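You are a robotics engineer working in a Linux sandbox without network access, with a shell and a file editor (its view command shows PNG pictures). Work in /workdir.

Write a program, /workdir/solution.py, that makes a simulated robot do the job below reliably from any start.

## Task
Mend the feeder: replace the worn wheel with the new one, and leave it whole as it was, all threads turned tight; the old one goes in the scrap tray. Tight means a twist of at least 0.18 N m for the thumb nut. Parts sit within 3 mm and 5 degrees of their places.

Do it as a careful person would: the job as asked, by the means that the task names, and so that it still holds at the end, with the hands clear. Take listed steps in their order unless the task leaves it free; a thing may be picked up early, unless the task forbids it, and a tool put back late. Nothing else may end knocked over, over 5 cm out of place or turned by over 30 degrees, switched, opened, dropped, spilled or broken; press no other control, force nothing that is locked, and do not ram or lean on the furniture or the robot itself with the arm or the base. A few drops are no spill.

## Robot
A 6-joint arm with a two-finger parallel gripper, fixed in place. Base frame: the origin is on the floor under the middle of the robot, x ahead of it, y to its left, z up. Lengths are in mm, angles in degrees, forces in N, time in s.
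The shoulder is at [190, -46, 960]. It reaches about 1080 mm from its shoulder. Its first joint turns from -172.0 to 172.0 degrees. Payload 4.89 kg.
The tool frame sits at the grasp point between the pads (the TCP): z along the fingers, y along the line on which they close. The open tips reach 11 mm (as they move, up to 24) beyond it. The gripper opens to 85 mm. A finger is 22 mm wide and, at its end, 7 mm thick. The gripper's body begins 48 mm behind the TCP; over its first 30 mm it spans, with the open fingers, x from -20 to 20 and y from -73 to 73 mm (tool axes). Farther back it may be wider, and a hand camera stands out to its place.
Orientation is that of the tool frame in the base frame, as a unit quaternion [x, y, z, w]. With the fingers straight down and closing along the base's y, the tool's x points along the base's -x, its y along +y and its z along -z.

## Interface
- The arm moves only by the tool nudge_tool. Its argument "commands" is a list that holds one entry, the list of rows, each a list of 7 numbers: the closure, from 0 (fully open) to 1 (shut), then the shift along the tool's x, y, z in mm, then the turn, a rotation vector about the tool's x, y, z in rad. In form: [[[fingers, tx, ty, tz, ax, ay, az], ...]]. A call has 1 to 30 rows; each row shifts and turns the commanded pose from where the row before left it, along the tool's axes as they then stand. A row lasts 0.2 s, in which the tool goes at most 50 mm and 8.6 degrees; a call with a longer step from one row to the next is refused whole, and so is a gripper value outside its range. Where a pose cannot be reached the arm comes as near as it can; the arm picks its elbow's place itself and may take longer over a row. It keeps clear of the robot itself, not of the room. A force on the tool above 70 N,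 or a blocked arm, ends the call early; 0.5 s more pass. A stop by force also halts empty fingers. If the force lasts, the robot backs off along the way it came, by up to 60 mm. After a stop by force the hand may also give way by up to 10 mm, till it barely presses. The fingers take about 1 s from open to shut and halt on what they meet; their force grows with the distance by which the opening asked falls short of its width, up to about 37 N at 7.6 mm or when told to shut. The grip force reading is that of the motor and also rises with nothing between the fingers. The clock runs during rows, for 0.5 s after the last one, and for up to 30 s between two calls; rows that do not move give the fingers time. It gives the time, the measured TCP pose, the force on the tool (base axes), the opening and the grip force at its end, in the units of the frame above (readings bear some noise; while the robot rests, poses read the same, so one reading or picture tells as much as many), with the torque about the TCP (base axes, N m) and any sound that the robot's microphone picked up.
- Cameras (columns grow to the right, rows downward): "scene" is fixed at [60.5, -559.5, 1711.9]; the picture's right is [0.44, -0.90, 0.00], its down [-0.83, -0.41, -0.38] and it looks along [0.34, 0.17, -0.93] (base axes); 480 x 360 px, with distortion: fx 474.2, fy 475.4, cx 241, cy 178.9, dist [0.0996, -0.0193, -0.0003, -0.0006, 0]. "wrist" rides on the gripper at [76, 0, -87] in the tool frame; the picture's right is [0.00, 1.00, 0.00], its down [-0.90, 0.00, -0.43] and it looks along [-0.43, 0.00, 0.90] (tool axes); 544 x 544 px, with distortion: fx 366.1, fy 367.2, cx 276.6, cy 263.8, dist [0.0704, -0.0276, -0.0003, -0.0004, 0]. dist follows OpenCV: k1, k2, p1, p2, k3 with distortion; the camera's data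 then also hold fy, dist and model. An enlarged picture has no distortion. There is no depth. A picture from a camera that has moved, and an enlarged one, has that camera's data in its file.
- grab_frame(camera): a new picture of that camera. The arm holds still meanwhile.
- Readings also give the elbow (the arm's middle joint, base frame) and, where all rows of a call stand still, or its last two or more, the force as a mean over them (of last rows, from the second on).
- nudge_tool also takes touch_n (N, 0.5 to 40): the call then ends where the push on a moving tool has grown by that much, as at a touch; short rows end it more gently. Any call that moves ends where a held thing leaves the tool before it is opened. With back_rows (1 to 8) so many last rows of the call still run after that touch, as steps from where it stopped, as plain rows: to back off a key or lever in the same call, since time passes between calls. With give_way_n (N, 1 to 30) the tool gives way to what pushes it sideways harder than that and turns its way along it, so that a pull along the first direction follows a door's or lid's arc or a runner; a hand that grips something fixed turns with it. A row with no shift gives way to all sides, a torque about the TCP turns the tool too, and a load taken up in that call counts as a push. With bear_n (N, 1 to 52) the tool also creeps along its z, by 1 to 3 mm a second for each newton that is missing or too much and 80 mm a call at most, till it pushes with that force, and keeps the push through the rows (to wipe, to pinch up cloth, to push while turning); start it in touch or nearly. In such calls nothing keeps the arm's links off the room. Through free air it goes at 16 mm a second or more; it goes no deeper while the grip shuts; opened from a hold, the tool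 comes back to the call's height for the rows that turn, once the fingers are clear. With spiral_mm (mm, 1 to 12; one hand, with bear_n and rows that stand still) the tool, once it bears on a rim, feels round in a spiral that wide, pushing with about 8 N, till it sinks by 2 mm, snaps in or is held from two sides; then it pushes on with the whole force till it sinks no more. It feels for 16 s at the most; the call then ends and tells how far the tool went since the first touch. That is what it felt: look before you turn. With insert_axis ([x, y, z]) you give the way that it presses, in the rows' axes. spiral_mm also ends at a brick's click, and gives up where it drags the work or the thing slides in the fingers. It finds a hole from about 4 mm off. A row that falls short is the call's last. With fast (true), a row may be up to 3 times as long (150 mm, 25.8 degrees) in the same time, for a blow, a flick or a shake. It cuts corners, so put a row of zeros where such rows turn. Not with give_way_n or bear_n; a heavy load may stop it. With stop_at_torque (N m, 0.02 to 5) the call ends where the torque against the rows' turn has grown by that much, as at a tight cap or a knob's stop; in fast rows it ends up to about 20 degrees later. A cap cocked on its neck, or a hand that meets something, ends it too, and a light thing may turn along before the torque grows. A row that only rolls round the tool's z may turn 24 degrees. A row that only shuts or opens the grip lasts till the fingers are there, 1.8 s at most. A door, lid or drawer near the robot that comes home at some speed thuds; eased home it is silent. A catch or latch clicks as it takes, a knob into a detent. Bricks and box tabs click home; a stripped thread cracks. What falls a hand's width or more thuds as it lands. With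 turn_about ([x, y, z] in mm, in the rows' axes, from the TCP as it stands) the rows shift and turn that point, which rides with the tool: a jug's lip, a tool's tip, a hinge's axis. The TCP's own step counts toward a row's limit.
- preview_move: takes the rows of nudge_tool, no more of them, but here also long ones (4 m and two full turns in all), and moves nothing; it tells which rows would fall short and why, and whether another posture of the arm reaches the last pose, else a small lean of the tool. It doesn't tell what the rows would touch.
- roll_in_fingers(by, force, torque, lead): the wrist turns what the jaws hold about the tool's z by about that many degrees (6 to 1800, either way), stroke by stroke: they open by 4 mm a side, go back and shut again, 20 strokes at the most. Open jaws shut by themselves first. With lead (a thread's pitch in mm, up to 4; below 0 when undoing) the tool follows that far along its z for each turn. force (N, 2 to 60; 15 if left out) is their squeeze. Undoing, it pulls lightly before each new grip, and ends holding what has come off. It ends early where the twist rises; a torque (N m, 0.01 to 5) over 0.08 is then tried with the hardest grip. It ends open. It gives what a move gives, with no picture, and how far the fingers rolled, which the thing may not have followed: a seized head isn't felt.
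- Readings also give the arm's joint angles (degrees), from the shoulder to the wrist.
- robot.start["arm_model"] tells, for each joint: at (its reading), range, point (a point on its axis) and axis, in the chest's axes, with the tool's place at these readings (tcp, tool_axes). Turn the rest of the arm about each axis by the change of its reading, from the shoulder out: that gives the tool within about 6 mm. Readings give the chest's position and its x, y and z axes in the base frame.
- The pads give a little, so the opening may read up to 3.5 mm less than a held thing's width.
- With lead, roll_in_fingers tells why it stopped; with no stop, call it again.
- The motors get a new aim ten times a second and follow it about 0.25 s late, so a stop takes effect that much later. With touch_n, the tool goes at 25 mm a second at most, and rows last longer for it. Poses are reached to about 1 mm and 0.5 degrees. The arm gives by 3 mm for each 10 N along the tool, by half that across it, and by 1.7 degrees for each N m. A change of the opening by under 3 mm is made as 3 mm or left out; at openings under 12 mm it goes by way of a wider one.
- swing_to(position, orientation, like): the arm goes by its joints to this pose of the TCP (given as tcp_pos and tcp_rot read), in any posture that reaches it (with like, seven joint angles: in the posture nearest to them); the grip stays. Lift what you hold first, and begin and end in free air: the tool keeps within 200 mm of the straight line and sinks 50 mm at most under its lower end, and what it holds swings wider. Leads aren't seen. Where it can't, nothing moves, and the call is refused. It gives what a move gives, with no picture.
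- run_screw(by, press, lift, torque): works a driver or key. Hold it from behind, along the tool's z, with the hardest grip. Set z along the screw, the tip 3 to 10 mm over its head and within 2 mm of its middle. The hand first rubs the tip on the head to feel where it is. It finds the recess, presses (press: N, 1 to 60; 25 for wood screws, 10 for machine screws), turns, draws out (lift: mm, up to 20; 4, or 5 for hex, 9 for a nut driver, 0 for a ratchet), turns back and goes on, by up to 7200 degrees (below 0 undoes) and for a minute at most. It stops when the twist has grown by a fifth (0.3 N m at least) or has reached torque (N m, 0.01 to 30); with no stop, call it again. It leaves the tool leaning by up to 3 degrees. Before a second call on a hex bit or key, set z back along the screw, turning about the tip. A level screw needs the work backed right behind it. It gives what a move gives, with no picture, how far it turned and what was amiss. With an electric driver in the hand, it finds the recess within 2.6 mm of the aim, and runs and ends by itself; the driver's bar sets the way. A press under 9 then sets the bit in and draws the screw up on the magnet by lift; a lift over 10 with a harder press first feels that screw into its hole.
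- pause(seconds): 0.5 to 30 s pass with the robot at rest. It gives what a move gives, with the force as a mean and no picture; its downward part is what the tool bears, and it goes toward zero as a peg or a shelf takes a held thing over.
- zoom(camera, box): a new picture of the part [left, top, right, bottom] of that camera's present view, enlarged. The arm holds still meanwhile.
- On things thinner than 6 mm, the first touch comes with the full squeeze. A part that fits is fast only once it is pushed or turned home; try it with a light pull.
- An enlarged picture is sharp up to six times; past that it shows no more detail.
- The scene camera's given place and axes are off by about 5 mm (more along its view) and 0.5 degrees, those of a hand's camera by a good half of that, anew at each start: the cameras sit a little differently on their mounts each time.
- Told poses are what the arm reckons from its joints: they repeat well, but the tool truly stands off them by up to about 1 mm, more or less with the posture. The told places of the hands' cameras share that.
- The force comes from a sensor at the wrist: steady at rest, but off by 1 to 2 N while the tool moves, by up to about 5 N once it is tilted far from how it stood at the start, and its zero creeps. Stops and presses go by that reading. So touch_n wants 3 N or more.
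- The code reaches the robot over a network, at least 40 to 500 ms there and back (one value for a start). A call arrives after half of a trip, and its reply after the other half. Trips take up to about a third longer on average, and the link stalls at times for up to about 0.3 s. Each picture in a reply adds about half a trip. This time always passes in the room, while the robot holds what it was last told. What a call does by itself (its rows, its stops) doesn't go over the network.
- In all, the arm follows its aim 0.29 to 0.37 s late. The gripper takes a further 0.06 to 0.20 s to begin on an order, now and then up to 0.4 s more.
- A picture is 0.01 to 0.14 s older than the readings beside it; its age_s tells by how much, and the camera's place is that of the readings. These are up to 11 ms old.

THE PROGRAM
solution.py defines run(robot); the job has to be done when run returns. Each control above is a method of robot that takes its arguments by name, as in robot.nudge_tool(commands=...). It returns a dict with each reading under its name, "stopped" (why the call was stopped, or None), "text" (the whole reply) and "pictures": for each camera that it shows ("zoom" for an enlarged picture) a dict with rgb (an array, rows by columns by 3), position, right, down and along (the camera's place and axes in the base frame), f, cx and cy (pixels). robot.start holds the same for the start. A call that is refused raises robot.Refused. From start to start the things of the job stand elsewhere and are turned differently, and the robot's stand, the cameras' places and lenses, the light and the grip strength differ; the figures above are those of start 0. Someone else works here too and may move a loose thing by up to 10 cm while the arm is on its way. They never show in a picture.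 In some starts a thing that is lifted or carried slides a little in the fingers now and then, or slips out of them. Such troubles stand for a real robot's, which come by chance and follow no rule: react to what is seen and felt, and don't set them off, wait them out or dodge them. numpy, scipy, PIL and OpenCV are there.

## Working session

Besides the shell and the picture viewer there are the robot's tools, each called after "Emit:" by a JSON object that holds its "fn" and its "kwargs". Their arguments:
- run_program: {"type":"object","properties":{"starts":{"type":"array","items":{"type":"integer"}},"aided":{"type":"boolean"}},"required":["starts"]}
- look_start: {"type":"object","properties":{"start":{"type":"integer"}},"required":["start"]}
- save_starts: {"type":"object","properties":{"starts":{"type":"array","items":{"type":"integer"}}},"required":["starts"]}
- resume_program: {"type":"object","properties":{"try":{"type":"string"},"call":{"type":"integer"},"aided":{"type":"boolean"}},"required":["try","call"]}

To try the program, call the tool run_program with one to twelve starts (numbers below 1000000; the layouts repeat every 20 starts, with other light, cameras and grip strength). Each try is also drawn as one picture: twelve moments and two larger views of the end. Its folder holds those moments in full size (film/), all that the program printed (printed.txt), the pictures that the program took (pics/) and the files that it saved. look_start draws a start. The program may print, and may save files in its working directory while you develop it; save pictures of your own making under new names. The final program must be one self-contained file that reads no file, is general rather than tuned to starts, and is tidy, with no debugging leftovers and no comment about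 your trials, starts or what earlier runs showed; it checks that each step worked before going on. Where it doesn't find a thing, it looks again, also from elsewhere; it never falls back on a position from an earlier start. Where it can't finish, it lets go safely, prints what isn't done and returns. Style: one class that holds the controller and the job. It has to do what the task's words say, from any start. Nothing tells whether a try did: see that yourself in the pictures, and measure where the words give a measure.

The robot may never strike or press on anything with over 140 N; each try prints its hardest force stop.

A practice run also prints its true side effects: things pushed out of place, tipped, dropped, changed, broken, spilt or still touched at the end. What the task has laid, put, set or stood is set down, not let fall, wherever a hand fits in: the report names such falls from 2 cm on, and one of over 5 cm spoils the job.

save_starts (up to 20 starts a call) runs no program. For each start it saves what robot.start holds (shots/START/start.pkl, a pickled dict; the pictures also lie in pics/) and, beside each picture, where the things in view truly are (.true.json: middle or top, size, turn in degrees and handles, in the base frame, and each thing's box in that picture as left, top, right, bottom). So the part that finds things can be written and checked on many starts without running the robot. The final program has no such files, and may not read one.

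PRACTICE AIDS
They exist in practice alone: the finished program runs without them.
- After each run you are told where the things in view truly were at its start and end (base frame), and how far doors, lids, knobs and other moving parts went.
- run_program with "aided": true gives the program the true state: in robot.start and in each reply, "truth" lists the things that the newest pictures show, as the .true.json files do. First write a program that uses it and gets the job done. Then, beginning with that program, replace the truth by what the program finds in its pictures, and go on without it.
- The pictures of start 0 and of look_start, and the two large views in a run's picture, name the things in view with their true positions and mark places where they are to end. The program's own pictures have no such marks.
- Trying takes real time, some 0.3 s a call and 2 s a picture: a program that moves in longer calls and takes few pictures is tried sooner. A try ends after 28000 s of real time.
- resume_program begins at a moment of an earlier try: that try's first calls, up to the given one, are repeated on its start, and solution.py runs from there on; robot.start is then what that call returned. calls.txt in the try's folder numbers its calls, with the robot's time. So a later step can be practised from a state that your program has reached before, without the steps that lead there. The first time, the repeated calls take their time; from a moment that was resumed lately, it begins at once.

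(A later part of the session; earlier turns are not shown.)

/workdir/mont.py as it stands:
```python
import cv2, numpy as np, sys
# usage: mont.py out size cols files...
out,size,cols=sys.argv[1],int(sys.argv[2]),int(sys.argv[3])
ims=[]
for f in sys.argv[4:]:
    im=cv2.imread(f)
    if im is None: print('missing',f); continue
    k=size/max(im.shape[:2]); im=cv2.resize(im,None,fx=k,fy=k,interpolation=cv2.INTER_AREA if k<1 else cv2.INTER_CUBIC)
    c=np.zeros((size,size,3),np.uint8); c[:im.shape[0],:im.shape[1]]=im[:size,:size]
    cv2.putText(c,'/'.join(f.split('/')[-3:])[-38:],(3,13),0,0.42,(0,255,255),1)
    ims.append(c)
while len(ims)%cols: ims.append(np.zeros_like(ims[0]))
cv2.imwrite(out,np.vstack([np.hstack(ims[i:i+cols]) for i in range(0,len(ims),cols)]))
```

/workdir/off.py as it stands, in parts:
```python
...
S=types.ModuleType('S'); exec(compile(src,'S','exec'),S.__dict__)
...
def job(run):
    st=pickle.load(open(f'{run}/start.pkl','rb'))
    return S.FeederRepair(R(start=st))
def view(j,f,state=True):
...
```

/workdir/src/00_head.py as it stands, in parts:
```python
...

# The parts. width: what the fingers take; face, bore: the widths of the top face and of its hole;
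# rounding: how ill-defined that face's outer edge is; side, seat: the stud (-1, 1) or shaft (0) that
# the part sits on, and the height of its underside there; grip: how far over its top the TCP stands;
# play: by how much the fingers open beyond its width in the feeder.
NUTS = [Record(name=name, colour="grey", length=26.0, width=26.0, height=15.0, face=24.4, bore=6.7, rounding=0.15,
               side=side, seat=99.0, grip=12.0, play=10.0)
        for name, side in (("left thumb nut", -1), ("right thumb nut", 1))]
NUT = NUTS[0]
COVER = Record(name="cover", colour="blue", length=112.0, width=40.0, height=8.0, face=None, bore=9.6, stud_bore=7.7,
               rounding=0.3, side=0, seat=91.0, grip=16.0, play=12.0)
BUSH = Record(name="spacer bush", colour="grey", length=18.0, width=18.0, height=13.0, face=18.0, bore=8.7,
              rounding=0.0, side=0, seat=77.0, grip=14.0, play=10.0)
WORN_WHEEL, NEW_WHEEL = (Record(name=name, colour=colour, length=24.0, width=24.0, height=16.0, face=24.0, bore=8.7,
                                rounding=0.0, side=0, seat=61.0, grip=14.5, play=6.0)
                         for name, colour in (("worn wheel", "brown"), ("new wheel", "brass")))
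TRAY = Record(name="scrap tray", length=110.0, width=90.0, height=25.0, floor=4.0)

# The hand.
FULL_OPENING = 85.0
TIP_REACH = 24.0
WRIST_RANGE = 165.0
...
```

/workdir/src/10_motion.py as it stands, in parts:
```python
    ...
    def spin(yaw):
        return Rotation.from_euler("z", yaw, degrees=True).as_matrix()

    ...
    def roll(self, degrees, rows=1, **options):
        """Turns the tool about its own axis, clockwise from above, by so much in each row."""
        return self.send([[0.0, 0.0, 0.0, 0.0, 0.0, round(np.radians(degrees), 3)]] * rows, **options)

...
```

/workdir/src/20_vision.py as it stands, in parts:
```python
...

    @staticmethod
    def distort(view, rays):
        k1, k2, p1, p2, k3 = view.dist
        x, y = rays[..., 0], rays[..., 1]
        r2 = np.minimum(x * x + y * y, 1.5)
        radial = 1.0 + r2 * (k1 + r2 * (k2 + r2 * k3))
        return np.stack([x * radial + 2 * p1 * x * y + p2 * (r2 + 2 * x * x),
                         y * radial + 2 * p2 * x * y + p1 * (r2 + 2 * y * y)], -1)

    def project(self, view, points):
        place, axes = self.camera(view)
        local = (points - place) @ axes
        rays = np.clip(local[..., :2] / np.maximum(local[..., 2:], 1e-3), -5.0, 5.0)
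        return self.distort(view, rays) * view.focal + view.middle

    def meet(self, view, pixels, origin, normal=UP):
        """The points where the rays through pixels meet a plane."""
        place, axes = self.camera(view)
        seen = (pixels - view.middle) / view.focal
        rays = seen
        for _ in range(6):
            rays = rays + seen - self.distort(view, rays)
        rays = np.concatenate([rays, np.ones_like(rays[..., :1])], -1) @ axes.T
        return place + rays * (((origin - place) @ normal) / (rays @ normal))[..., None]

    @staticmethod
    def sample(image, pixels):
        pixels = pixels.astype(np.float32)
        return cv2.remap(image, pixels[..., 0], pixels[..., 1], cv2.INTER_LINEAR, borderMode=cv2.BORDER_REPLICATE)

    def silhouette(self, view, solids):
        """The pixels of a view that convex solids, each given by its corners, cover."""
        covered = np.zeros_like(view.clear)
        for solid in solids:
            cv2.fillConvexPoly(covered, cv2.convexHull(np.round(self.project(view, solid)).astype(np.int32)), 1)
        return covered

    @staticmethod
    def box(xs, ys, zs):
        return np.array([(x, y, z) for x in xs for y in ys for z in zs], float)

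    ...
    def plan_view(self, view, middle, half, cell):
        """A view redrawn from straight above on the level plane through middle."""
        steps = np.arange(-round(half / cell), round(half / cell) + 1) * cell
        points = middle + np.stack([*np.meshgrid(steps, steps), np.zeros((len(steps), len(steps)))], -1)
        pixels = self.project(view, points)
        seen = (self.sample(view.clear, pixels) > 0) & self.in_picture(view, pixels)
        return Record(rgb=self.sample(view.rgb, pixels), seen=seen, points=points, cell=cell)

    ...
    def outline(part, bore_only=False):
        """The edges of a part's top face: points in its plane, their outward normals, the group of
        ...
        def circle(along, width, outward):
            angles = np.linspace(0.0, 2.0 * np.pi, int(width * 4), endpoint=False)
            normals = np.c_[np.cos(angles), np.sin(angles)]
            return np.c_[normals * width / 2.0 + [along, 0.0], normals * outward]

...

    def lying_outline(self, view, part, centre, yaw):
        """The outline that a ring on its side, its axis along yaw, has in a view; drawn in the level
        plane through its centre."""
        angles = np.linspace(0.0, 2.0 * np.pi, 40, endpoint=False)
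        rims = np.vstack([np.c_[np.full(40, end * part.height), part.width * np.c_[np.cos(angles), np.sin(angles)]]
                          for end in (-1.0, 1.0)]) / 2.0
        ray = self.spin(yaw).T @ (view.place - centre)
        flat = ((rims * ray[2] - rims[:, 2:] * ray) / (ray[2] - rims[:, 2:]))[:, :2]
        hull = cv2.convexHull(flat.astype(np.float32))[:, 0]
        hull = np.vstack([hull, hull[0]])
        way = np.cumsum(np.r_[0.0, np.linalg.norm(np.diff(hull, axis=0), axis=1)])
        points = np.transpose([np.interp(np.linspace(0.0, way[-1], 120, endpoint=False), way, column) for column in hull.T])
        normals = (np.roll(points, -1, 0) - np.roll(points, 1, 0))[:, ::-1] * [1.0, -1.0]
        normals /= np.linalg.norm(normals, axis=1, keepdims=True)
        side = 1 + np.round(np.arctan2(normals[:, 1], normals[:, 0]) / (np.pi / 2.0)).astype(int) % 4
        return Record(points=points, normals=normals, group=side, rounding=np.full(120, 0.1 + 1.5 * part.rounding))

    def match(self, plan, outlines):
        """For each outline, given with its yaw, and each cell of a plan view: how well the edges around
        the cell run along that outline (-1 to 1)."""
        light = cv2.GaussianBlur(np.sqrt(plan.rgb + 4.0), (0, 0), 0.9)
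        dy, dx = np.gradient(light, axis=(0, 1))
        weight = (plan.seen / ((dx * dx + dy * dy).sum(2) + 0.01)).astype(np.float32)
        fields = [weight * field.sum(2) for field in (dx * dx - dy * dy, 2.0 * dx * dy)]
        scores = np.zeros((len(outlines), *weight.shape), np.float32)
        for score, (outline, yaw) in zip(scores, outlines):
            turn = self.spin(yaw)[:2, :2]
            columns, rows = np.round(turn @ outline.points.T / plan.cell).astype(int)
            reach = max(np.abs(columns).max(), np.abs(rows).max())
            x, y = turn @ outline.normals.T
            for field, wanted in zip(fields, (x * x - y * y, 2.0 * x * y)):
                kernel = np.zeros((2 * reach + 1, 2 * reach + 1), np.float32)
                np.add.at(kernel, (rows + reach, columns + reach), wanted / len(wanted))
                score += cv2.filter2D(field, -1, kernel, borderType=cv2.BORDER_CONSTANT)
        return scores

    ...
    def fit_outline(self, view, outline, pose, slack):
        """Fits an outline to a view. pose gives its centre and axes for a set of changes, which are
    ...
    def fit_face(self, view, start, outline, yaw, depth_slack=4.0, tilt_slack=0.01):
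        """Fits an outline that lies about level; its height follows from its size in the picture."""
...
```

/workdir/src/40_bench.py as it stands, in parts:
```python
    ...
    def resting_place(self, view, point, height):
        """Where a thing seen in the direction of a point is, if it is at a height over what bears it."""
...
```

View /workdir/m.png

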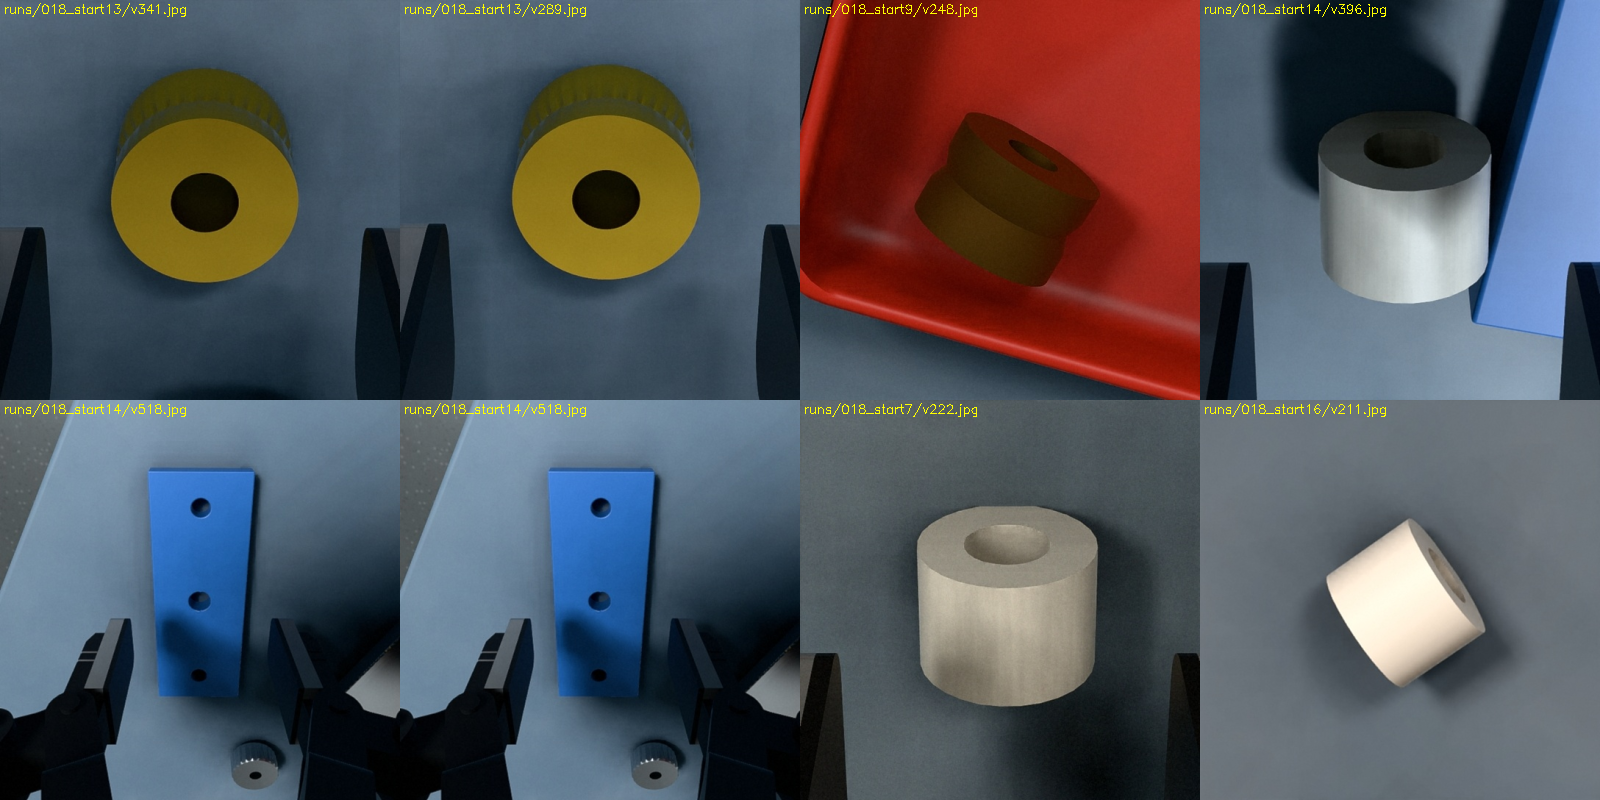

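```bash
cd /workdir && cp -r src src_018 && python3 - <<'E'
import re
p='src/00_head.py'; s=open(p).read()
old=s[s.index("# The parts. width"):s.index("# The hand.")]
new='''# The parts. width: what the fingers take; face, bore: the widths of the top face and of its hole;
# rounding: how ill-defined that face's outer edge is; collar: the height of a narrower foot; side, seat:
# the stud (-1, 1) or shaft (0) that the part sits on, and the height of its underside there; grip: how
# far over its top the TCP stands; play: by how much the fingers open beyond its width in the feeder.
NUTS = [Record(name=name, colour="grey", length=26.0, width=26.0, height=15.0, face=24.4, bore=6.7, rounding=0.15,
               collar=5.0, side=side, seat=99.0, grip=12.0, play=10.0)
        for name, side in (("left thumb nut", -1), ("right thumb nut", 1))]
NUT = NUTS[0]
COLLAR_WIDTH = 14.0
COVER = Record(name="cover", colour="blue", length=112.0, width=40.0, height=8.0, face=None, bore=9.6, stud_bore=7.7,
               rounding=0.3, collar=0.0, side=0, seat=91.0, grip=16.0, play=12.0)
BUSH = Record(name="spacer bush", colour="grey", length=18.0, width=18.0, height=13.0, face=18.0, bore=8.7,
              rounding=0.0, collar=0.0, side=0, seat=77.0, grip=14.0, play=10.0)
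WORN_WHEEL, NEW_WHEEL = (Record(name=name, colour=colour, length=24.0, width=24.0, height=16.0, face=24.0, bore=8.7,
                                rounding=0.0, collar=0.0, side=0, seat=61.0, grip=14.5, play=6.0)
                         for name, colour in (("worn wheel", "brown"), ("new wheel", "brass")))
TRAY = Record(name="scrap tray", length=110.0, width=90.0, height=25.0, floor=4.0)
UPRIGHT, LYING, INVERTED = "upright", "on its side", "upside down"

'''
s=s.replace(old,new); open(p,'w').write(s)
p='src/20_vision.py'; s=open(p).read()
old=s[s.index("    def lying_outline"):s.index("    def match(")]
new='''    @staticmethod
    def drawn(curves, eye, rounding):
        """The outline that curves, each given as points and whether they are in sight, have from an
        eye; drawn in the level plane through the origin."""
        points, normals, groups = [], [], []
        for group, (curve, in_sight) in enumerate(curves):
            flat = ((curve * eye[2] - curve[:, 2:] * eye) / (eye[2] - curve[:, 2:]))[:, :2]
            along = np.gradient(flat, axis=0)
            points.append(flat[in_sight])
            normals.append((along[:, ::-1] * [1.0, -1.0] / np.linalg.norm(along, axis=1, keepdims=True))[in_sight])
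            groups.append(np.full(len(points[-1]), group))
        group = np.concatenate(groups)
        return Record(points=np.vstack(points), normals=np.vstack(normals), group=group,
                      rounding=np.full(len(group), rounding))

    @staticmethod
    def ring(width, spacing):
        angles = np.arange(0.0, 2.0 * np.pi, 2.0 * spacing / width)
        return width / 2.0 * np.c_[np.cos(angles), np.sin(angles)]

    def inverted_outline(self, view, nut, top):
        """The edges of a nut that stands on its head: the bore, the collar and the head's rim."""
        rims = [(self.ring(width, 0.8), z) for width, z in ((nut.bore, 0.0), (COLLAR_WIDTH, 0.0), (nut.face, -nut.collar))]
        return self.drawn([(np.insert(rim, 2, z, 1), slice(None)) for rim, z in rims], view.place - top, nut.rounding)

    def lying_outline(self, view, part, centre, yaw):
        """The edges in sight of a ring that lies on its side, its foot pointing along yaw. The centre is
        that of the part without its collar."""
        eye = self.spin(yaw).T @ (view.place - centre)
        half = (part.height - part.collar) / 2.0
        drums = [(-half, half, (part.width + part.face) / 2.0)] + [(half, half + part.collar, COLLAR_WIDTH)] * bool(part.collar)
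        flank = np.array([eye[2], -eye[1]]) / np.hypot(eye[1], eye[2])
        curves = [np.insert(self.ring(part.bore, 1.2), 0, x, 1) for x in (-half, half + part.collar)]
        for first, last, width in drums:
            curves += [np.insert(self.ring(width, 1.2), 0, x, 1) for x in (first, last)[first > 0.0:]]
            curves += [np.linspace(np.r_[first + 0.8, side], np.r_[last - 0.8, side], int(1.5 * (last - first)))
                       for side in (flank * width / 2.0, -flank * width / 2.0)]

        def in_sight(curve):
            rays = curve[:, None] + np.arange(0.5, 26.0, 0.5)[:, None] * eye / np.linalg.norm(eye)
            return ~np.any([(rays[..., 0] > first) & (rays[..., 0] < last)
                            & (np.hypot(rays[..., 1], rays[..., 2]) < width / 2.0 - 0.01)
                            for first, last, width in drums], (0, 2))

        return self.drawn([(curve, in_sight(curve)) for curve in curves], eye, 0.1 + 1.5 * part.rounding)

'''
s=s.replace(old,new); open(p,'w').write(s)
E
cat > t19.py <<'E'
from off import *
from multiprocessing import Pool
cv2.setNumThreads(1)
rows=pickle.load(open('zooms.pkl','rb'))
P={p.name:p for p in (*S.NUTS,S.COVER,S.BUSH,S.WORN_WHEEL,S.NEW_WHEEL)}
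def best(j,v,outl,near,radius):
    size=np.linalg.norm(outl[0][0].points,axis=1).max()
    cell=max(0.3,0.8*np.linalg.norm(near-v.place)/v.focal[0])
    plan=j.plan_view(v,near,radius+size+2,cell); sc=j.match(plan,outl)*(np.linalg.norm(plan.points-near,axis=2)<=radius)
    k,r,c=np.unravel_index(np.argmax(sc),sc.shape); return sc.max(),plan.points[r,c],outl[k][1],sc.max((1,2))
def one(x):
    r,n,name,near,none,g,t=x; part=P[name]
    j=job(r); v=view(j,f'{r}/v{n:03d}.pkl')
    c=j.resting_place(v,near,part.width/2)
    outl=[(j.lying_outline(v,part,c,y),y) for y in np.arange(0,360 if part.collar else 180,6.)]
    s,p,y,all_=best(j,v,outl,c,14)
    opp=np.roll(all_,-int(y/6))[25:36].max() if part.collar else 0
    f=j.fit_face(v,p,j.lying_outline(v,part,p,y),y,0.01)
    si=su=0
    su=best(j,v,[(j.outline(part),0)],near,14)[0]
    if part.collar: si=best(j,v,[(j.inverted_outline(v,part,near),0)],near,14)[0]
    return r[-7:],n,name,t and t['tilt'],g,round(s,2),round(opp,2),round(f.share,2),round(si,2),round(su,2),t and np.round(f.centre-t['centre'],1)
if __name__=='__main__':
    sel=[x for x in rows if x[2]!='cover' and not x[5]]
    with Pool(8) as p: res=p.map(one,sel,4)
    pickle.dump(res,open('t19.pkl','wb'))
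    for x in res:
        if x[3] in (90,180): print(*x)
    o=[x for x in res if x[3] not in (90,180)]
    print('false lying'); [print(*x) for x in sorted(o,key=lambda x:-x[5])[:14]]
    print('false inv'); [print(*x) for x in sorted(o,key=lambda x:-x[8])[:22]]
E
nproc; time OMP_NUM_THREADS=1 python3 t19.py | awk '{$3=substr($3,1,5); print}' | cut -c1-110
```

```text
2
start11 169 right thumb nut 180 False 0.35 0.31 0.7 0.84 0.8 [-0.1 0.9 6. ]
start11 183 right thumb nut 180 False 0.35 0.32 0.73 0.82 0.85 [-0.3 1.1 6. ]
start13 336 new wheel 180 False 0.45 0 0.49 0 0.99 [3.1 1.4 3.7]
start14 391 space bush 90 False 0.8 0 0.87 0 0.49 [ 0.5 -0.4 0.5]
start14 406 space bush 90 False 0.8 0 0.87 0 0.52 [ 0.8 -0.3 0.5]
start14 457 space bush 90 False 0.88 0 0.89 0 0.45 [0.8 0.1 0.5]
start16 211 space bush 90 False 0.8 0 0.87 0 0.49 [ 1.6 -0.4 -0.1]
start16 219 space bush 90 False 0.8 0 0.85 0 0.51 [ 1.8 -0.1 -0.1]
start16 234 space bush 90 False 0.81 0 0.87 0 0.5 [ 1.7 -0.4 -0.1]
start16 242 space bush 90 False 0.81 0 0.88 0 0.5 [ 1.9 -0.3 -0.1]
_start3 169 right thumb nut 90 False 0.52 0.47 0.97 0.38 0.4 [-2.8 1.6 1.3]
_start3 188 right thumb nut 90 False 0.55 0.51 0.98 0.37 0.4 [-2.8 1.4 1.3]
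_start3 223 right thumb nut 90 False 0.54 0.51 0.99 0.39 0.39 [-2.7 1.3 1.3]
_start3 233 right thumb nut 90 False 0.55 0.49 0.98 0.41 0.41 [-3. 1.4 1.3]
_start3 339 right thumb nut 90 False 0.51 0.46 0.99 0.38 0.38 [-2.6 1.2 1.3]
_start3 349 right thumb nut 90 False 0.47 0.44 0.97 0.37 0.39 [-2.8 1.5 1.3]
_start3 384 right thumb nut 90 False 0.52 0.47 0.97 0.37 0.39 [-3. 1.3 1.3]
_start3 394 right thumb nut 90 False 0.48 0.45 0.94 0.37 0.39 [-3.3 10.3 1.3]
_start3 479 right thumb nut 90 False 0.51 0.48 0.99 0.41 0.41 [-2.6 1.1 1.3]
_start3 500 right thumb nut 90 False 0.51 0.46 0.95 0.39 0.42 [-2.8 1.4 1.3]
_start3 515 right thumb nut 90 False 0.48 0.43 0.97 0.39 0.4 [-2.8 1.3 1.3]
_start3 628 right thumb nut 90 False 0.56 0.5 0.98 0.39 0.4 [-2.7 1.2 1.3]
_start3 642 right thumb nut 90 False 0.49 0.44 0.95 0.38 0.37 [-2.7 1.1 1.3]
_start3 730 right thumb nut 90 False 0.5 0.45 0.97 0.37 0.39 [-2.8 1.4 1.3]
_start3 740 right thumb nut 90 False 0.54 0.48 0.96 0.38 0.39 [-2.6 1.5 1.3]
_start3 782 right thumb nut 90 False 0.54 0.47 0.97 0.38 0.4 [-3. 1.5 1.3]
_start3 796 right thumb nut 90 False 0.52 0.47 0.99 0.37 0.41 [-2.9 1.3 1.3]
_start3 881 right thumb nut 90 False 0.54 0.51 1.0 0.4 0.4 [-3.1 1.3 1.3]
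_start5 169 right thumb nut 90 False 0.41 0.34 0.75 0.35 0.41 [-2.4 0.6 0.3]
_start5 184 right thumb nut 90 False 0.39 0.36 0.73 0.35 0.41 [-2.2 0.7 0.3]
_start5 204 right thumb nut 90 False 0.37 0.33 0.67 0.31 0.37 [-11. 8. 61.3]
_start5 277 right thumb nut 90 False 0.38 0.35 0.76 0.34 0.4 [-2.1 0.9 0.3]
_start5 287 right thumb nut 90 False 0.37 0.34 0.65 0.34 0.41 [-2.3 1.1 0.3]
_start5 375 right thumb nut 90 False 0.4 0.36 0.77 0.35 0.41 [-2.2 0.7 0.3]
_start5 385 right thumb nut 90 False 0.37 0.35 0.69 0.33 0.43 [-2.7 0.6 0.3]
_start5 457 right thumb nut 90 False 0.38 0.35 0.8 0.35 0.42 [-1.9 0.5 0.3]
_start5 467 right thumb nut 90 False 0.37 0.36 0.71 0.34 0.42 [-2.5 1. 0.3]
_start5 571 right thumb nut 90 False 0.4 0.34 0.71 0.34 0.42 [-2.5 0.9 0.3]
_start5 581 right thumb nut 90 False 0.4 0.36 0.71 0.34 0.43 [-2.5 0.8 0.3]
_start5 678 right thumb nut 90 False 0.38 0.34 0.69 0.32 0.39 [-10.7 17.9 61.3]
_start5 688 right thumb nut 90 False 0.39 0.35 0.74 0.34 0.42 [-2.3 0.7 0.3]
_start6 364 space bush 90 False 0.85 0 0.97 0 0.49 [-0.5 0.3 0. ]
_start6 372 space bush 90 False 0.85 0 0.97 0 0.5 [-0.9 0.1 0. ]
_start6 838 right thumb nut 90 False 0.6 0.4 0.91 0.43 0.54 [-2.9 -0.3 1. ]
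_start6 848 right thumb nut 90 False 0.59 0.39 0.94 0.41 0.53 [-2.6 -0.1 1. ]
_start6 934 right thumb nut 90 False 0.59 0.38 0.92 0.41 0.52 [-2.8 -0.2 1. ]
_start6 944 right thumb nut 90 False 0.59 0.39 0.94 0.41 0.51 [-2.4 -0.4 1. ]
_start6 1035 right thumb nut 90 False 0.59 0.38 0.93 0.42 0.54 [-2.8 -0.5 1. ]
_start6 1049 right thumb nut 90 False 0.59 0.39 0.94 0.41 0.53 [-2.7 -0.4 1. ]
_start6 1139 right thumb nut 90 False 0.59 0.38 0.92 0.41 0.53 [-2.7 -0.1 1. ]
_start6 1153 right thumb nut 90 False 0.58 0.39 0.92 0.42 0.55 [-2.8 -0.4 1. ]
_start6 1183 right thumb nut 90 False 0.55 0.41 0.93 0.39 0.46 [-2.8 -0.2 1. ]
_start7 209 space bush 90 False 0.82 0 0.98 0 0.49 [ 0.8 0.4 -0.4]
_start7 217 space bush 90 False 0.83 0 0.93 0 0.48 [-0.1 0.8 -0.4]
_start7 233 space bush 90 False 0.83 0 0.96 0 0.49 [ 0.5 0.8 -0.4]
_start7 241 space bush 90 False 0.8 0 0.97 0 0.5 [ 0.4 0.7 -0.4]
_start9 248 worn wheel 90 False 0.77 0 0.92 0 0.34 [-0.1 0.1 1. ]
false lying 
_start8 300 new wheel 0 False 0.61 0 0.43 0 0.98 [-2.4 2.4 3.4]
start10 328 new wheel 0 False 0.59 0 0.42 0 0.99 [-0.7 1.7 3.3]
_start8 54 new wheel 0 False 0.59 0 0.43 0 0.98 [-2.1 2.3 3.4]
_start6 291 space bush None False 0.57 0 0.6 0 0.46 None
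_start6 327 space bush None False 0.56 0 0.51 0 0.19 None
_start6 304 space bush None False 0.55 0 0.75 0 0.24 None
start10 398 space bush 0 False 0.54 0 0.51 0 0.99 [2.4 1.5 1.3]
start15 392 space bush 0 False 0.54 0 0.51 0 0.98 [7.2 1.3 2.4]
start13 366 space bush None False 0.54 0 0.53 0 0.99 None
start13 399 space bush None False 0.54 0 0.63 0 0.98 None
start14 361 space bush None False 0.54 0 0.47 0 0.99 None
_start4 351 space bush 0 False 0.53 0 0.53 0 0.98 [-0.7 7. 2. ]
_start8 367 space bush 0 False 0.53 0 0.5 0 0.99 [-2.6 -1.6 1.4]
start14 433 space bush None False 0.53 0 0.56 0 0.99 None
false inv 
_start9 513 right thumb nut None False 0.38 0.33 0.91 0.84 0.75 None
_start9 561 right thumb nut None False 0.39 0.33 0.88 0.84 0.73 None
_start9 840 right thumb nut None False 0.38 0.33 0.9 0.84 0.83 None
start13 627 right thumb nut None False 0.38 0.33 0.88 0.83 0.76 None
start13 651 right thumb nut None False 0.37 0.34 0.87 0.83 0.78 None
_start9 620 right thumb nut None False 0.38 0.35 0.91 0.83 0.75 None
_start9 774 right thumb nut None False 0.37 0.31 0.92 0.83 0.73 None
_start9 503 right thumb nut None False 0.39 0.32 0.89 0.82 0.75 None
_start9 543 right thumb nut None False 0.37 0.33 0.9 0.82 0.75 None
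_start9 644 right thumb nut None False 0.38 0.34 0.89 0.82 0.75 None
_start9 691 right thumb nut None False 0.39 0.33 0.87 0.82 0.74 None
_start9 798 right thumb nut None False 0.39 0.33 0.89 0.82 0.73 None
_start9 673 right thumb nut None False 0.38 0.33 0.84 0.8 0.73 None
start15 1434 right thumb nut 0 False 0.34 0.34 0.67 0.56 0.95 [8.7 5.1 6.4]
_start9 169 right thumb nut 0 False 0.35 0.32 0.84 0.53 0.95 [-1.5 -0.8 6. ]
_start3 704 right thumb nut 0 False 0.33 0.32 0.84 0.52 0.93 [-3.5 9.6 6.3]
_start6 815 right thumb nut 0 False 0.33 0.28 0.88 0.52 0.94 [5. 2.4 6. ]
start10 229 right thumb nut 0 False 0.31 0.3 0.6 0.51 0.92 [1.4 1.9 5.3]
_start6 726 left thumb nut 0 False 0.35 0.34 0.92 0.51 0.93 [ 6. -6.5 6. ]
_start9 480 right thumb nut 0 False 0.34 0.29 0.87 0.51 0.93 [ 1.8 -4.4 6. ]
start15 463 left thumb nut 0 False 0.32 0.3 0.57 0.5 0.87 [6.5 0.5 6.4]
_start2 998 right thumb nut 0 False 0.35 0.35 0.74 0.5 0.91 [1.2 0.7 5.7]
real	3m3.752s
user	5m57.052s
sys	0m4.828s
```

```bash
cd /workdir && cat > t20.py <<'E'
from t19 import *
ims=[]
for k,n in ((3,169),(3,479),(5,169),(6,838),(6,1183),(11,169)):
    x=[x for x in rows if x[0].endswith(f'018_start{k}') and x[1]==n][0]
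    r,n,name,near,none,g,t=x; part=P[name]
    j=job(r); v=view(j,f'{r}/v{n:03d}.pkl')
    if t['tilt']==90:
        c=j.resting_place(v,near,12.4)
        outl=[(j.lying_outline(v,part,c,y),y) for y in np.arange(0,360,6.)]
        s,p,y,all_=best(j,v,outl,c,14)
        f=j.fit_face(v,p,j.lying_outline(v,part,p,y),y,0.01)
    else:
        s,p,y,_=best(j,v,[(j.inverted_outline(v,part,near),0)],near,14)
        def pose(ch): return p+ch,np.eye(3)
        f=j.fit_outline(v,j.inverted_outline(v,part,p),pose,[3,3,0.3])
    print(s,f.yaw,f.share,f.centre,t['centre'],v.rgb.shape)
    im=cv2.resize(np.clip(v.rgb[...,::-1]*1.3,0,255).astype(np.uint8),(1000,1000)); k=1000/v.rgb.shape[0]
    for q,e,ok in zip(j.project(v,f.centre+f.outline.points@f.turn[:,:2].T),f.pixels,f.found):
        cv2.circle(im,tuple(int(a) for a in (q+.5)*k),2,(0,255,0),-1)
        cv2.circle(im,tuple(int(a) for a in (e+.5)*k),1,(0,0,255),-1)
    ims.append(im[200:800,200:800])
cv2.imwrite('m.png',np.vstack([np.hstack(ims[:3]),np.hstack(ims[3:])]))
E
python3 t20.py
```

```text
0.52283573 -19.073849070008468 0.9715909090909091 [542.29 413.67 752.7 ] [545.0, 412.0, 752.0] (544, 544, 3)
0.5144799 -19.205554653135607 0.9830508474576272 [542.51 413.25 752.7 ] [545.0, 412.0, 752.0] (544, 544, 3)
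0.40352648 -15.649579048763805 0.7485714285714286 [ 503.74 -617.56  751.7 ] [506.0, -618.0, 752.0] (544, 544, 3)
0.5894278 31.870296895467412 0.9186046511627907 [610.21 482.84 752.4 ] [613.0, 483.0, 752.0] (544, 544, 3)
0.54303133 31.875689063128164 0.9298245614035088 [610.36 482.97 752.4 ] [613.0, 483.0, 752.0] (544, 544, 3)
0.84079903 0.0 0.8370786516853933 [ 623.39 -539.19  755.16] [623.0, -539.0, 747.0] (544, 544, 3)
```

View /workdir/m.png

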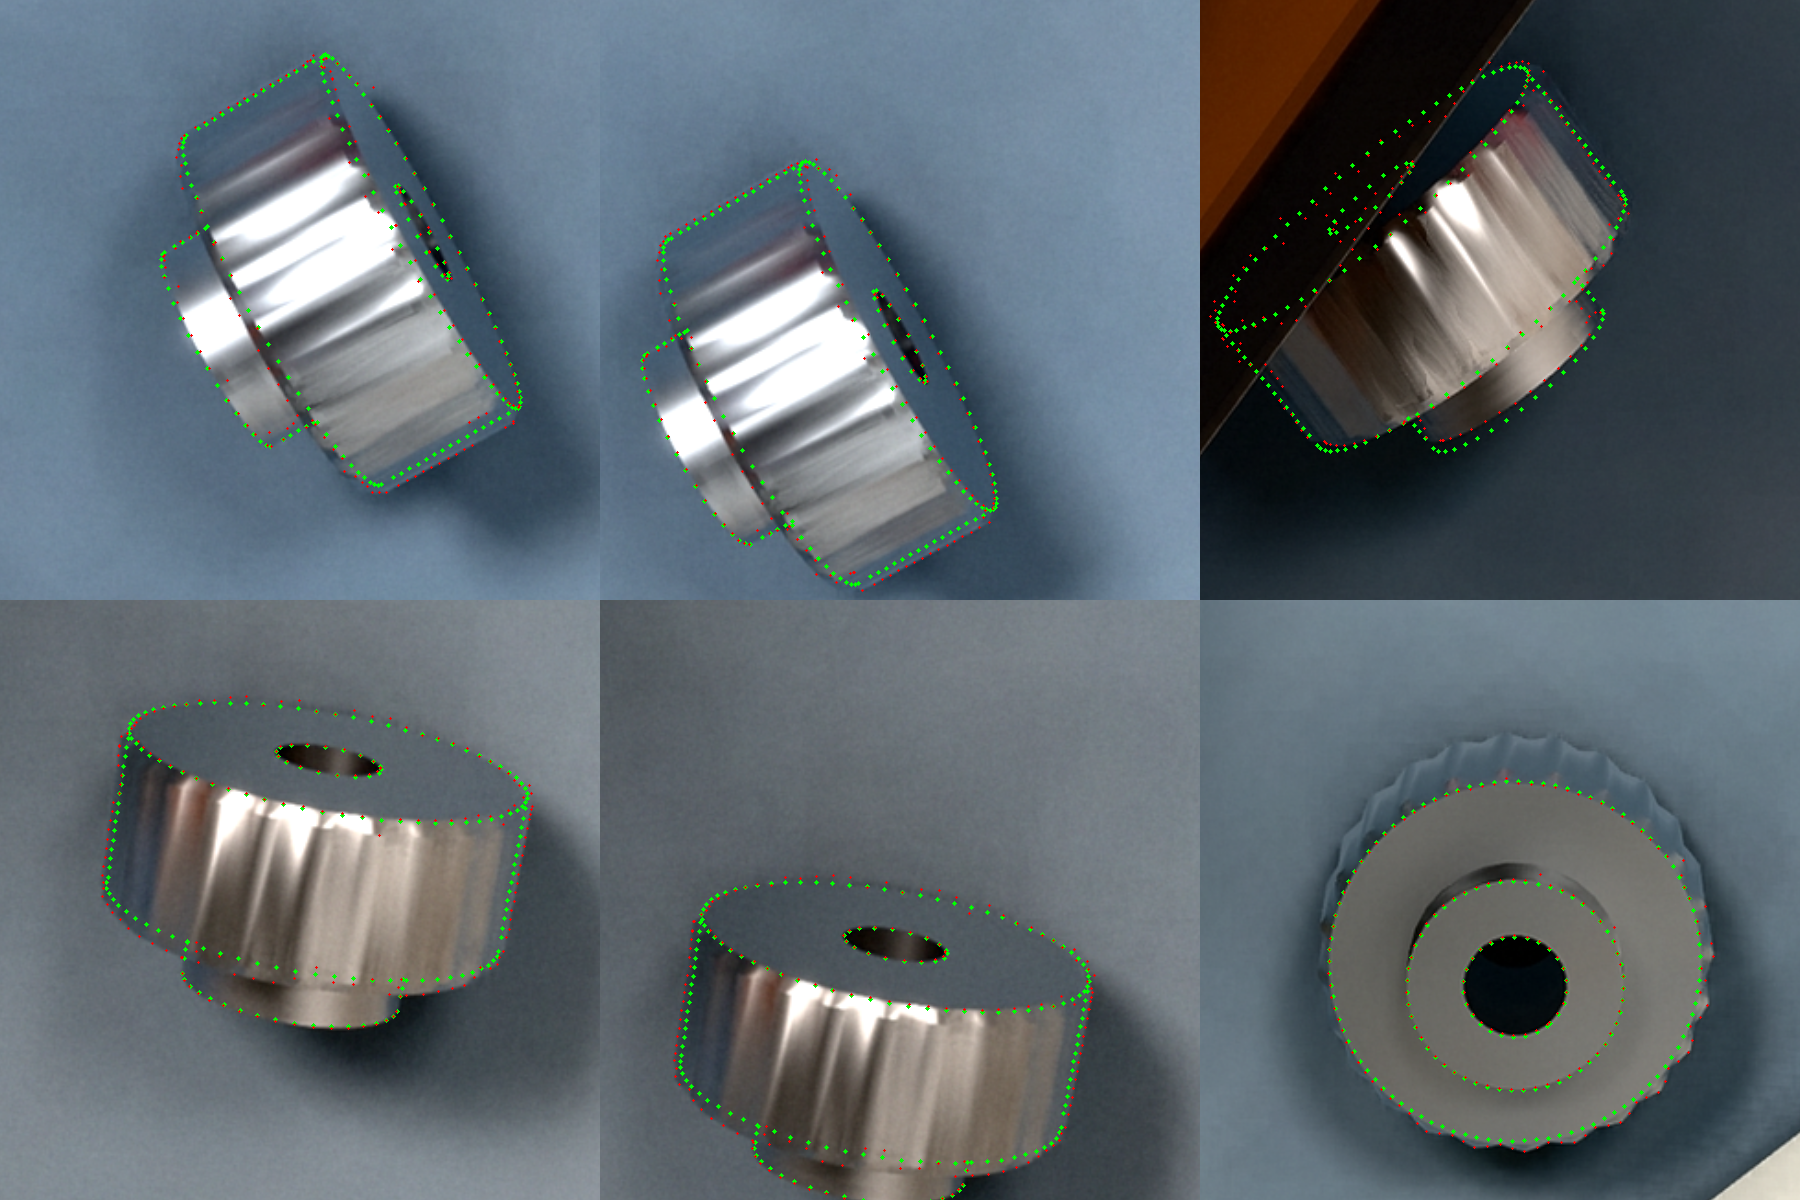

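```bash
cd /workdir && python3 - <<'E'
p='src/20_vision.py'; s=open(p).read()
old=s[s.index("    def lying_outline"):s.index("    def match(")]
new='''    def lying_outline(self, view, part, centre, yaw, knurled=False):
        """The edges in sight of a ring that lies on its side, its foot pointing along yaw. The centre is
        that of the part without its collar."""
        eye = self.spin(yaw).T @ (view.place - centre)
        half = (part.height - part.collar) / 2.0
        drums = [(-half, half, part.width)] + [(half, half + part.collar, COLLAR_WIDTH)] * bool(part.collar)
        curves = [np.insert(self.ring(part.bore, 1.2), 0, x, 1) for x in (-half, half + part.collar)]
        for first, last, width in drums:
            curves += [np.insert(self.ring(width, 1.2), 0, x, 1) for x in (first, last) if x != half or first < 0.0]
            ridges = np.arange(-45.0, 46.0, 15.0) if knurled and first < 0.0 else []
            for angle in np.arctan2(eye[2], eye[1]) + np.radians([-90.0, *ridges, 90.0]):
                side = width / 2.0 * np.array([np.cos(angle), np.sin(angle)])
                curves.append(np.linspace(np.r_[first + 0.8, side], np.r_[last - 0.8, side], int(last - first) + 2))

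        def in_sight(curve):
            rays = curve[:, None] + np.arange(0.5, 26.0, 0.5)[:, None] * eye / np.linalg.norm(eye)
            return ~np.any([(rays[..., 0] > first) & (rays[..., 0] < last)
                            & (np.hypot(rays[..., 1], rays[..., 2]) < width / 2.0 - 0.01)
                            for first, last, width in drums], (0, 2))

        return self.drawn([(curve, in_sight(curve)) for curve in curves], eye, 0.1 + 1.5 * part.rounding)

'''
s=s.replace(old,new); open(p,'w').write(s)
s=open('t19.py').read()
s=s.replace("outl=[(j.lying_outline(v,part,c,y),y)","outl=[(j.lying_outline(v,part,c,y,True),y)")
s=s.replace("sel=[x for x in rows if x[2]!='cover' and not x[5]]","sel=[x for x in rows if 'nut' in x[2] and not x[5]][::2]").replace("Pool(8)","Pool(2)")
s=s.replace("    print('false inv')","    #")
s=s.replace("    si=su=0\n","    si=su=0; f2=j.fit_face(v,p,j.lying_outline(v,part,p,y+180),y+180,0.01); opp=(round(opp,2),round(f2.share,2))\n").replace("round(opp,2),round(f.share","opp,round(f.share")
open('t19.py','w').write(s)
E
time OMP_NUM_THREADS=1 python3 t19.py | sed 's/np.float[0-9]*//g; s/thumb nut//; s/False//' | cut -c1-110
```

```text
_start3 169 right  90  0.6 ((0.57), (0.9)) 0.98 0.38 0.4 [-2.7  1.7  1.3]
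_start3 233 right  90  0.61 ((0.57), (0.96)) 0.99 0.41 0.41 [-3.   1.5  1.3]
_start3 339 right  90  0.59 ((0.56), (0.93)) 0.99 0.38 0.38 [-2.6  1.4  1.3]
_start3 394 right  90  0.59 ((0.54), (0.94)) 0.94 0.37 0.39 [-2.8  1.9  1.3]
_start3 500 right  90  0.59 ((0.55), (0.93)) 0.94 0.39 0.42 [-2.8  1.6  1.3]
_start3 515 right  90  0.59 ((0.54), (0.93)) 0.95 0.39 0.4 [-2.8  1.4  1.3]
_start3 628 right  90  0.6 ((0.57), (0.94)) 0.98 0.39 0.4 [-2.6  1.4  1.3]
_start3 642 right  90  0.57 ((0.53), (0.91)) 0.97 0.38 0.37 [-2.7  1.2  1.3]
_start3 740 right  90  0.61 ((0.56), (0.93)) 0.97 0.38 0.39 [-2.6  1.6  1.3]
_start3 881 right  90  0.6 ((0.58), (0.96)) 0.99 0.4 0.4 [-3.   1.5  1.3]
_start5 277 right  90  0.43 ((0.4), (0.57)) 0.67 0.34 0.4 [-2.4  0.6  0.3]
_start5 385 right  90  0.4 ((0.38), (0.52)) 0.66 0.33 0.43 [-2.7  0.2  0.3]
_start5 467 right  90  0.41 ((0.39), (0.55)) 0.62 0.34 0.42 [-2.7  0.6  0.3]
_start5 571 right  90  0.43 ((0.38), (0.51)) 0.68 0.34 0.42 [-2.7  0.5  0.3]
_start5 688 right  90  0.43 ((0.39), (0.6)) 0.66 0.34 0.42 [-2.5  0.4  0.3]
_start6 848 right  90  0.65 ((0.51), (0.98)) 0.96 0.41 0.53 [-2.6 -0.   1. ]
_start6 934 right  90  0.64 ((0.5), (0.96)) 0.97 0.41 0.52 [-2.8 -0.2  1. ]
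_start6 1035 right  90  0.64 ((0.5), (0.97)) 0.98 0.42 0.54 [-2.7 -0.5  1. ]
_start6 1049 right  90  0.65 ((0.51), (0.99)) 0.98 0.41 0.53 [-2.7 -0.3  1. ]
_start6 1183 right  90  0.61 ((0.52), (0.95)) 0.98 0.39 0.46 [-2.7 -0.2  1. ]
false lying
start11 372 right  None  0.43 ((0.38), (0.51)) 0.77 0.4 0.48 None
start17 324 left  None  0.37 ((0.21), (0.56)) 0.72 0.31 0.27 None
start17 433 left  None  0.37 ((0.21), (0.52)) 0.67 0.31 0.27 None
_start5 782 right  None  0.37 ((0.3), (0.59)) 0.8 0.24 0.23 None
_start0 250 left  None  0.34 ((0.27), (0.75)) 0.9 0.42 0.51 None
start11 268 right  None  0.34 ((0.23), (0.56)) 0.66 0.13 0.22 None
start17 230 left  None  0.34 ((0.27), (0.64)) 0.71 0.47 0.53 None
_start0 208 left  None  0.33 ((0.27), (0.8)) 0.89 0.42 0.52 None
_start0 229 left  None  0.33 ((0.28), (0.78)) 0.84 0.41 0.52 None
_start0 334 left  None  0.33 ((0.25), (0.75)) 0.89 0.42 0.53 None
_start0 376 left  None  0.33 ((0.26), (0.84)) 0.92 0.42 0.54 None
_start0 397 left  None  0.33 ((0.25), (0.8)) 0.87 0.42 0.52 None
_start0 418 left  None  0.33 ((0.26), (0.81)) 0.9 0.42 0.54 None
start11 305 right  None  0.33 ((0.27), (0.58)) 0.8 0.44 0.55 None
real	1m31.291s
user	2m56.579s
sys	0m1.413s
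```

```bash
cd /workdir && cat runs/018_start12/printed.txt | head -3 | cut -c1-200; grep -v "^   #" runs/018_start12/log.txt | sed -n 22,40p | cut -c1-130; grep "# measure" runs/018_start12/log.txt | head -2; python3 - <<'E'
import pickle
s=pickle.load(open('runs/018_start12/start.pkl','rb')); print(s['arm_model']['point'][0], s['chest position'], s['arm_model']['range'])
E
cat runs/018_start16/printed.txt | cut -c1-150 | head; grep -n "best_stance\|note_hold" runs/018_start16/log.txt | tail -3
```

```text
Trying again: the arm cannot look there.
Trying again: the arm cannot look there.
Trying again: the arm cannot look there.
29 t36.8 grab look<l<locate_feeder<survey p[-191.2, 719.3, 1079.9] j7=-39.5 F[0.0, 0.2, -0.3] Mz-0.02 o85.3/0   
30 t38.3 nudg open_to<draw_back p[-191.2, 719.3, 1079.9] j7=-39.5 F[-0.1, -0.1, -0.5] Mz-0.04 o85.3/0   
31 t39.3 nudg f<move_to_height<draw_back p[-191.2, 719.3, 1079.9] j7=-39.5 F[0.0, -0.1, -0.3] Mz-0.03 o85.3/0   
32 t40.3 nudg open_to<locate_feeder<survey p[-191.2, 719.3, 1079.9] j7=-39.5 F[-0.2, 0.0, -0.3] Mz-0.02 o85.3/0   
33 t41.4 nudg f<move_to_height<locate_feeder<survey p[-191.2, 719.3, 1079.9] j7=-39.5 F[-0.2, 0.1, -0.5] Mz-0.02 o85.3/0   
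35 t42.4 grab look<l<locate_feeder<survey p[-191.2, 719.3, 1079.9] j7=-39.5 F[-0.1, -0.2, -0.1] Mz-0.02 o85.3/0   
36 t43.8 nudg open_to<draw_back p[-191.2, 719.3, 1079.9] j7=-39.5 F[-0.3, 0.1, -0.4] Mz-0.02 o85.3/0   
37 t44.9 nudg f<move_to_height<draw_back p[-191.2, 719.3, 1079.9] j7=-39.5 F[-0.1, -0.3, 0.0] Mz-0.03 o85.3/0   
38 t45.9 nudg open_to<locate_feeder<survey p[-191.2, 719.3, 1079.9] j7=-39.5 F[-0.2, -0.1, -0.1] Mz-0.02 o85.3/0   
39 t46.9 nudg f<move_to_height<locate_feeder<survey p[-191.3, 719.2, 1079.8] j7=-39.4 F[-0.1, -0.4, 0.2] Mz-0.02 o85.3/0   
41 t48.0 grab look<l<locate_feeder<survey p[-191.2, 719.2, 1079.9] j7=-39.4 F[-0.3, -0.1, 0.1] Mz-0.02 o85.3/0   
42 t49.4 nudg open_to<draw_back p[-191.2, 719.2, 1079.9] j7=-39.4 F[-0.1, 0.0, -0.1] Mz-0.01 o85.3/0   
43 t50.4 nudg f<move_to_height<draw_back p[-191.2, 719.2, 1080.0] j7=-39.5 F[-0.6, -0.1, 0.3] Mz-0.01 o85.3/0   
44 t51.5 nudg open_to<locate_feeder<survey p[-191.5, 718.9, 1080.1] j7=-39.5 F[-0.3, -0.4, 0.1] Mz0.0 o85.3/0   
45 t52.5 nudg f<move_to_height<locate_feeder<survey p[-191.5, 718.9, 1080.0] j7=-39.5 F[-0.6, -0.1, -0.1] Mz0.0 o85.3/0   
47 t53.5 grab look<l<locate_feeder<survey p[-191.4, 718.9, 1080.0] j7=-39.5 F[-0.4, -0.4, -0.2] Mz0.0 o85.3/0   
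48 t55.0 nudg open_to<draw_back p[-191.4, 718.9, 1080.0] j7=-39.5 F[-0.5, -0.1, 0.1] Mz-0.01 o85.3/0   
49 t56.0 nudg f<move_to_height<draw_back p[-191.4, 718.9, 1080.0] j7=-39.5 F[-0.5, -0.4, 0.1] Mz0.0 o85.3/0   
50 t57.0 nudg open_to<locate_feeder<survey p[-191.5, 718.9, 1080.0] j7=-39.5 F[-0.6, -0.4, 0.1] Mz-0.01 o85.3/0   
[60.0, 0.0, 0.0] [-0.0, 0.0, 960.0] [[-170.0, 170.0], [-95.0, 112.0], [0.0, 0.0], [2.0, 164.0], [-66.0, 273.0], [-170.0, 170.0], [-175.0, 175.0]]
DROP left thumb nut [-127   -1   49] 100 -> ('[-136    0    7]', 0)
DROP spacer bush [-97 -45  52] 200 -> ('[-88 -63   9]', 90)
Trying again: the spacer bush is not where it was seen.
Trying again: no free spot was found for the spacer bush.
Trying again: no free spot was found for the spacer bush.
Trying again: no free spot was found for the spacer bush.
Trying again: no free spot was found for the spacer bush.
Trying again: no free spot was found for the spacer bush.
Trying again: no free spot was found for the spacer bush.
Trying again: no free spot was found for the spacer bush.
202:   # best_stance 'spacer bush', [ 446.21, -487.37,  768.05], 73, -15.0, 0.0
225:   # best_stance 'spacer bush', [ 447.96, -482.03,  766.49], 73, -15.0, 0.0
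234:   # note_hold 'spacer bush', [ 5.66,  0.  , 19.97], -15.08
```

```bash
cd /workdir && grep -v "^   #" runs/018_start12/log.txt | sed -n 1,22p | cut -c1-110; python3 mont.py m.png 480 4 $(ls runs/018_start12/v0*.jpg | head -8); python3 -c "
import pickle
s=pickle.load(open('runs/018_start12/start.pkl','rb')); print([(t['name'],t.get('centre')) for t in s['truth']])"
```

```text
1 t1.0 nudg open_to<locate_feeder<survey p[468.8, -110.8, 1072.5] j7=-33.6 F[0.0, -0.4, 0.3] Mz0.0 o85.3/0   
2 t2.0 nudg f<move_to_height<locate_feeder<survey p[468.9, -110.9, 1080.2] j7=-33.6 F[-0.4, -0.1, 0.0] Mz-0.01
4 t3.1 grab look<l<locate_feeder<survey p[468.9, -110.9, 1080.1] j7=-33.6 F[-0.4, -0.1, 0.3] Mz-0.02 o85.3/0  
5 t6.4 nudg f<travel<overlook<try_feeder p[184.2, -58.5, 1079.4] j7=-153.3 F[0.2, 0.0, 0.0] Mz-0.01 o85.3/0   
6 t8.1 nudg f<travel<overlook<try_feeder p[236.9, -0.1, 1071.5] j7=-103.9 F[-0.4, -0.1, -0.1] Mz-0.01 o85.3/0 
8 t9.2 grab look<l<overlook<try_feeder p[237.2, -0.2, 1072.4] j7=-103.8 F[-0.3, -0.1, 0.0] Mz-0.03 o85.3/0   
9 t13.5 nudg f<travel<overlook<try_feeder p[820.8, -161.2, 1078.9] j7=2.3 F[-0.2, 0.2, 0.2] Mz-0.01 o85.3/0   
11 t14.5 grab look<l<overlook<try_feeder p[820.7, -161.3, 1078.9] j7=2.2 F[-0.5, 0.1, 0.2] Mz-0.01 o85.3/0   
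12 t21.8 nudg f<travel<overlook<try_feeder p[-73.0, 615.3, 1059.1] j7=-29.7 F[-0.5, -0.5, 0.3] Mz-0.01 o85.3/0
13 t23.4 nudg f<travel<overlook<try_feeder p[-192.0, 718.8, 1056.1] j7=-39.8 F[-0.3, 0.2, 0.2] Mz0.0 o85.3/0  
15 t24.4 grab look<l<overlook<try_feeder p[-191.7, 718.5, 1056.4] j7=-39.8 F[-0.2, -0.7, 0.0] Mz0.0 o85.3/0   
17 t25.7 grab look<l<locate_feeder<survey p[-191.7, 718.5, 1056.4] j7=-39.8 F[-0.2, -0.3, 0.0] Mz-0.02 o85.3/0
18 t27.2 nudg open_to<draw_back p[-191.7, 718.5, 1056.4] j7=-39.8 F[-0.4, -0.3, 0.1] Mz-0.01 o85.3/0   
19 t28.2 nudg f<move_to_height<draw_back p[-191.4, 719.2, 1056.4] j7=-39.7 F[0.0, -0.3, 0.1] Mz-0.01 o85.3/0  
20 t29.2 nudg open_to<locate_feeder<survey p[-191.4, 719.2, 1056.6] j7=-39.7 F[0.2, -0.4, 0.0] Mz-0.01 o85.3/0
21 t30.3 nudg f<move_to_height<locate_feeder<survey p[-191.2, 719.3, 1079.5] j7=-39.5 F[0.2, 0.0, -0.2] Mz-0.0
23 t31.3 grab look<l<locate_feeder<survey p[-191.2, 719.3, 1079.9] j7=-39.5 F[-0.1, -0.2, -0.2] Mz-0.02 o85.3/
24 t32.7 nudg open_to<draw_back p[-191.2, 719.3, 1079.9] j7=-39.5 F[0.0, -0.2, -0.4] Mz-0.03 o85.3/0   
25 t33.8 nudg f<move_to_height<draw_back p[-191.2, 719.3, 1079.9] j7=-39.5 F[0.0, 0.2, -0.1] Mz-0.01 o85.3/0  
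26 t34.8 nudg open_to<locate_feeder<survey p[-191.2, 719.3, 1079.9] j7=-39.5 F[-0.1, -0.2, -0.4] Mz-0.02 o85.3
27 t35.8 nudg f<move_to_height<locate_feeder<survey p[-191.2, 719.3, 1079.9] j7=-39.5 F[-0.3, 0.1, -0.5] Mz-0.
29 t36.8 grab look<l<locate_feeder<survey p[-191.2, 719.3, 1079.9] j7=-39.5 F[0.0, 0.2, -0.3] Mz-0.02 o85.3/0 
[('new wheel', [849.0, 425.0, 748.0]), ('feeder cover', [730.0, 355.0, 835.0]), ('thumb nut', [688.0, 355.0, 846.0]), ('thumb nut', [772.0, 355.0, 846.0]), ('worn wheel', [730.0, 355.0, 809.0]), ('scrap tray', None)]
```

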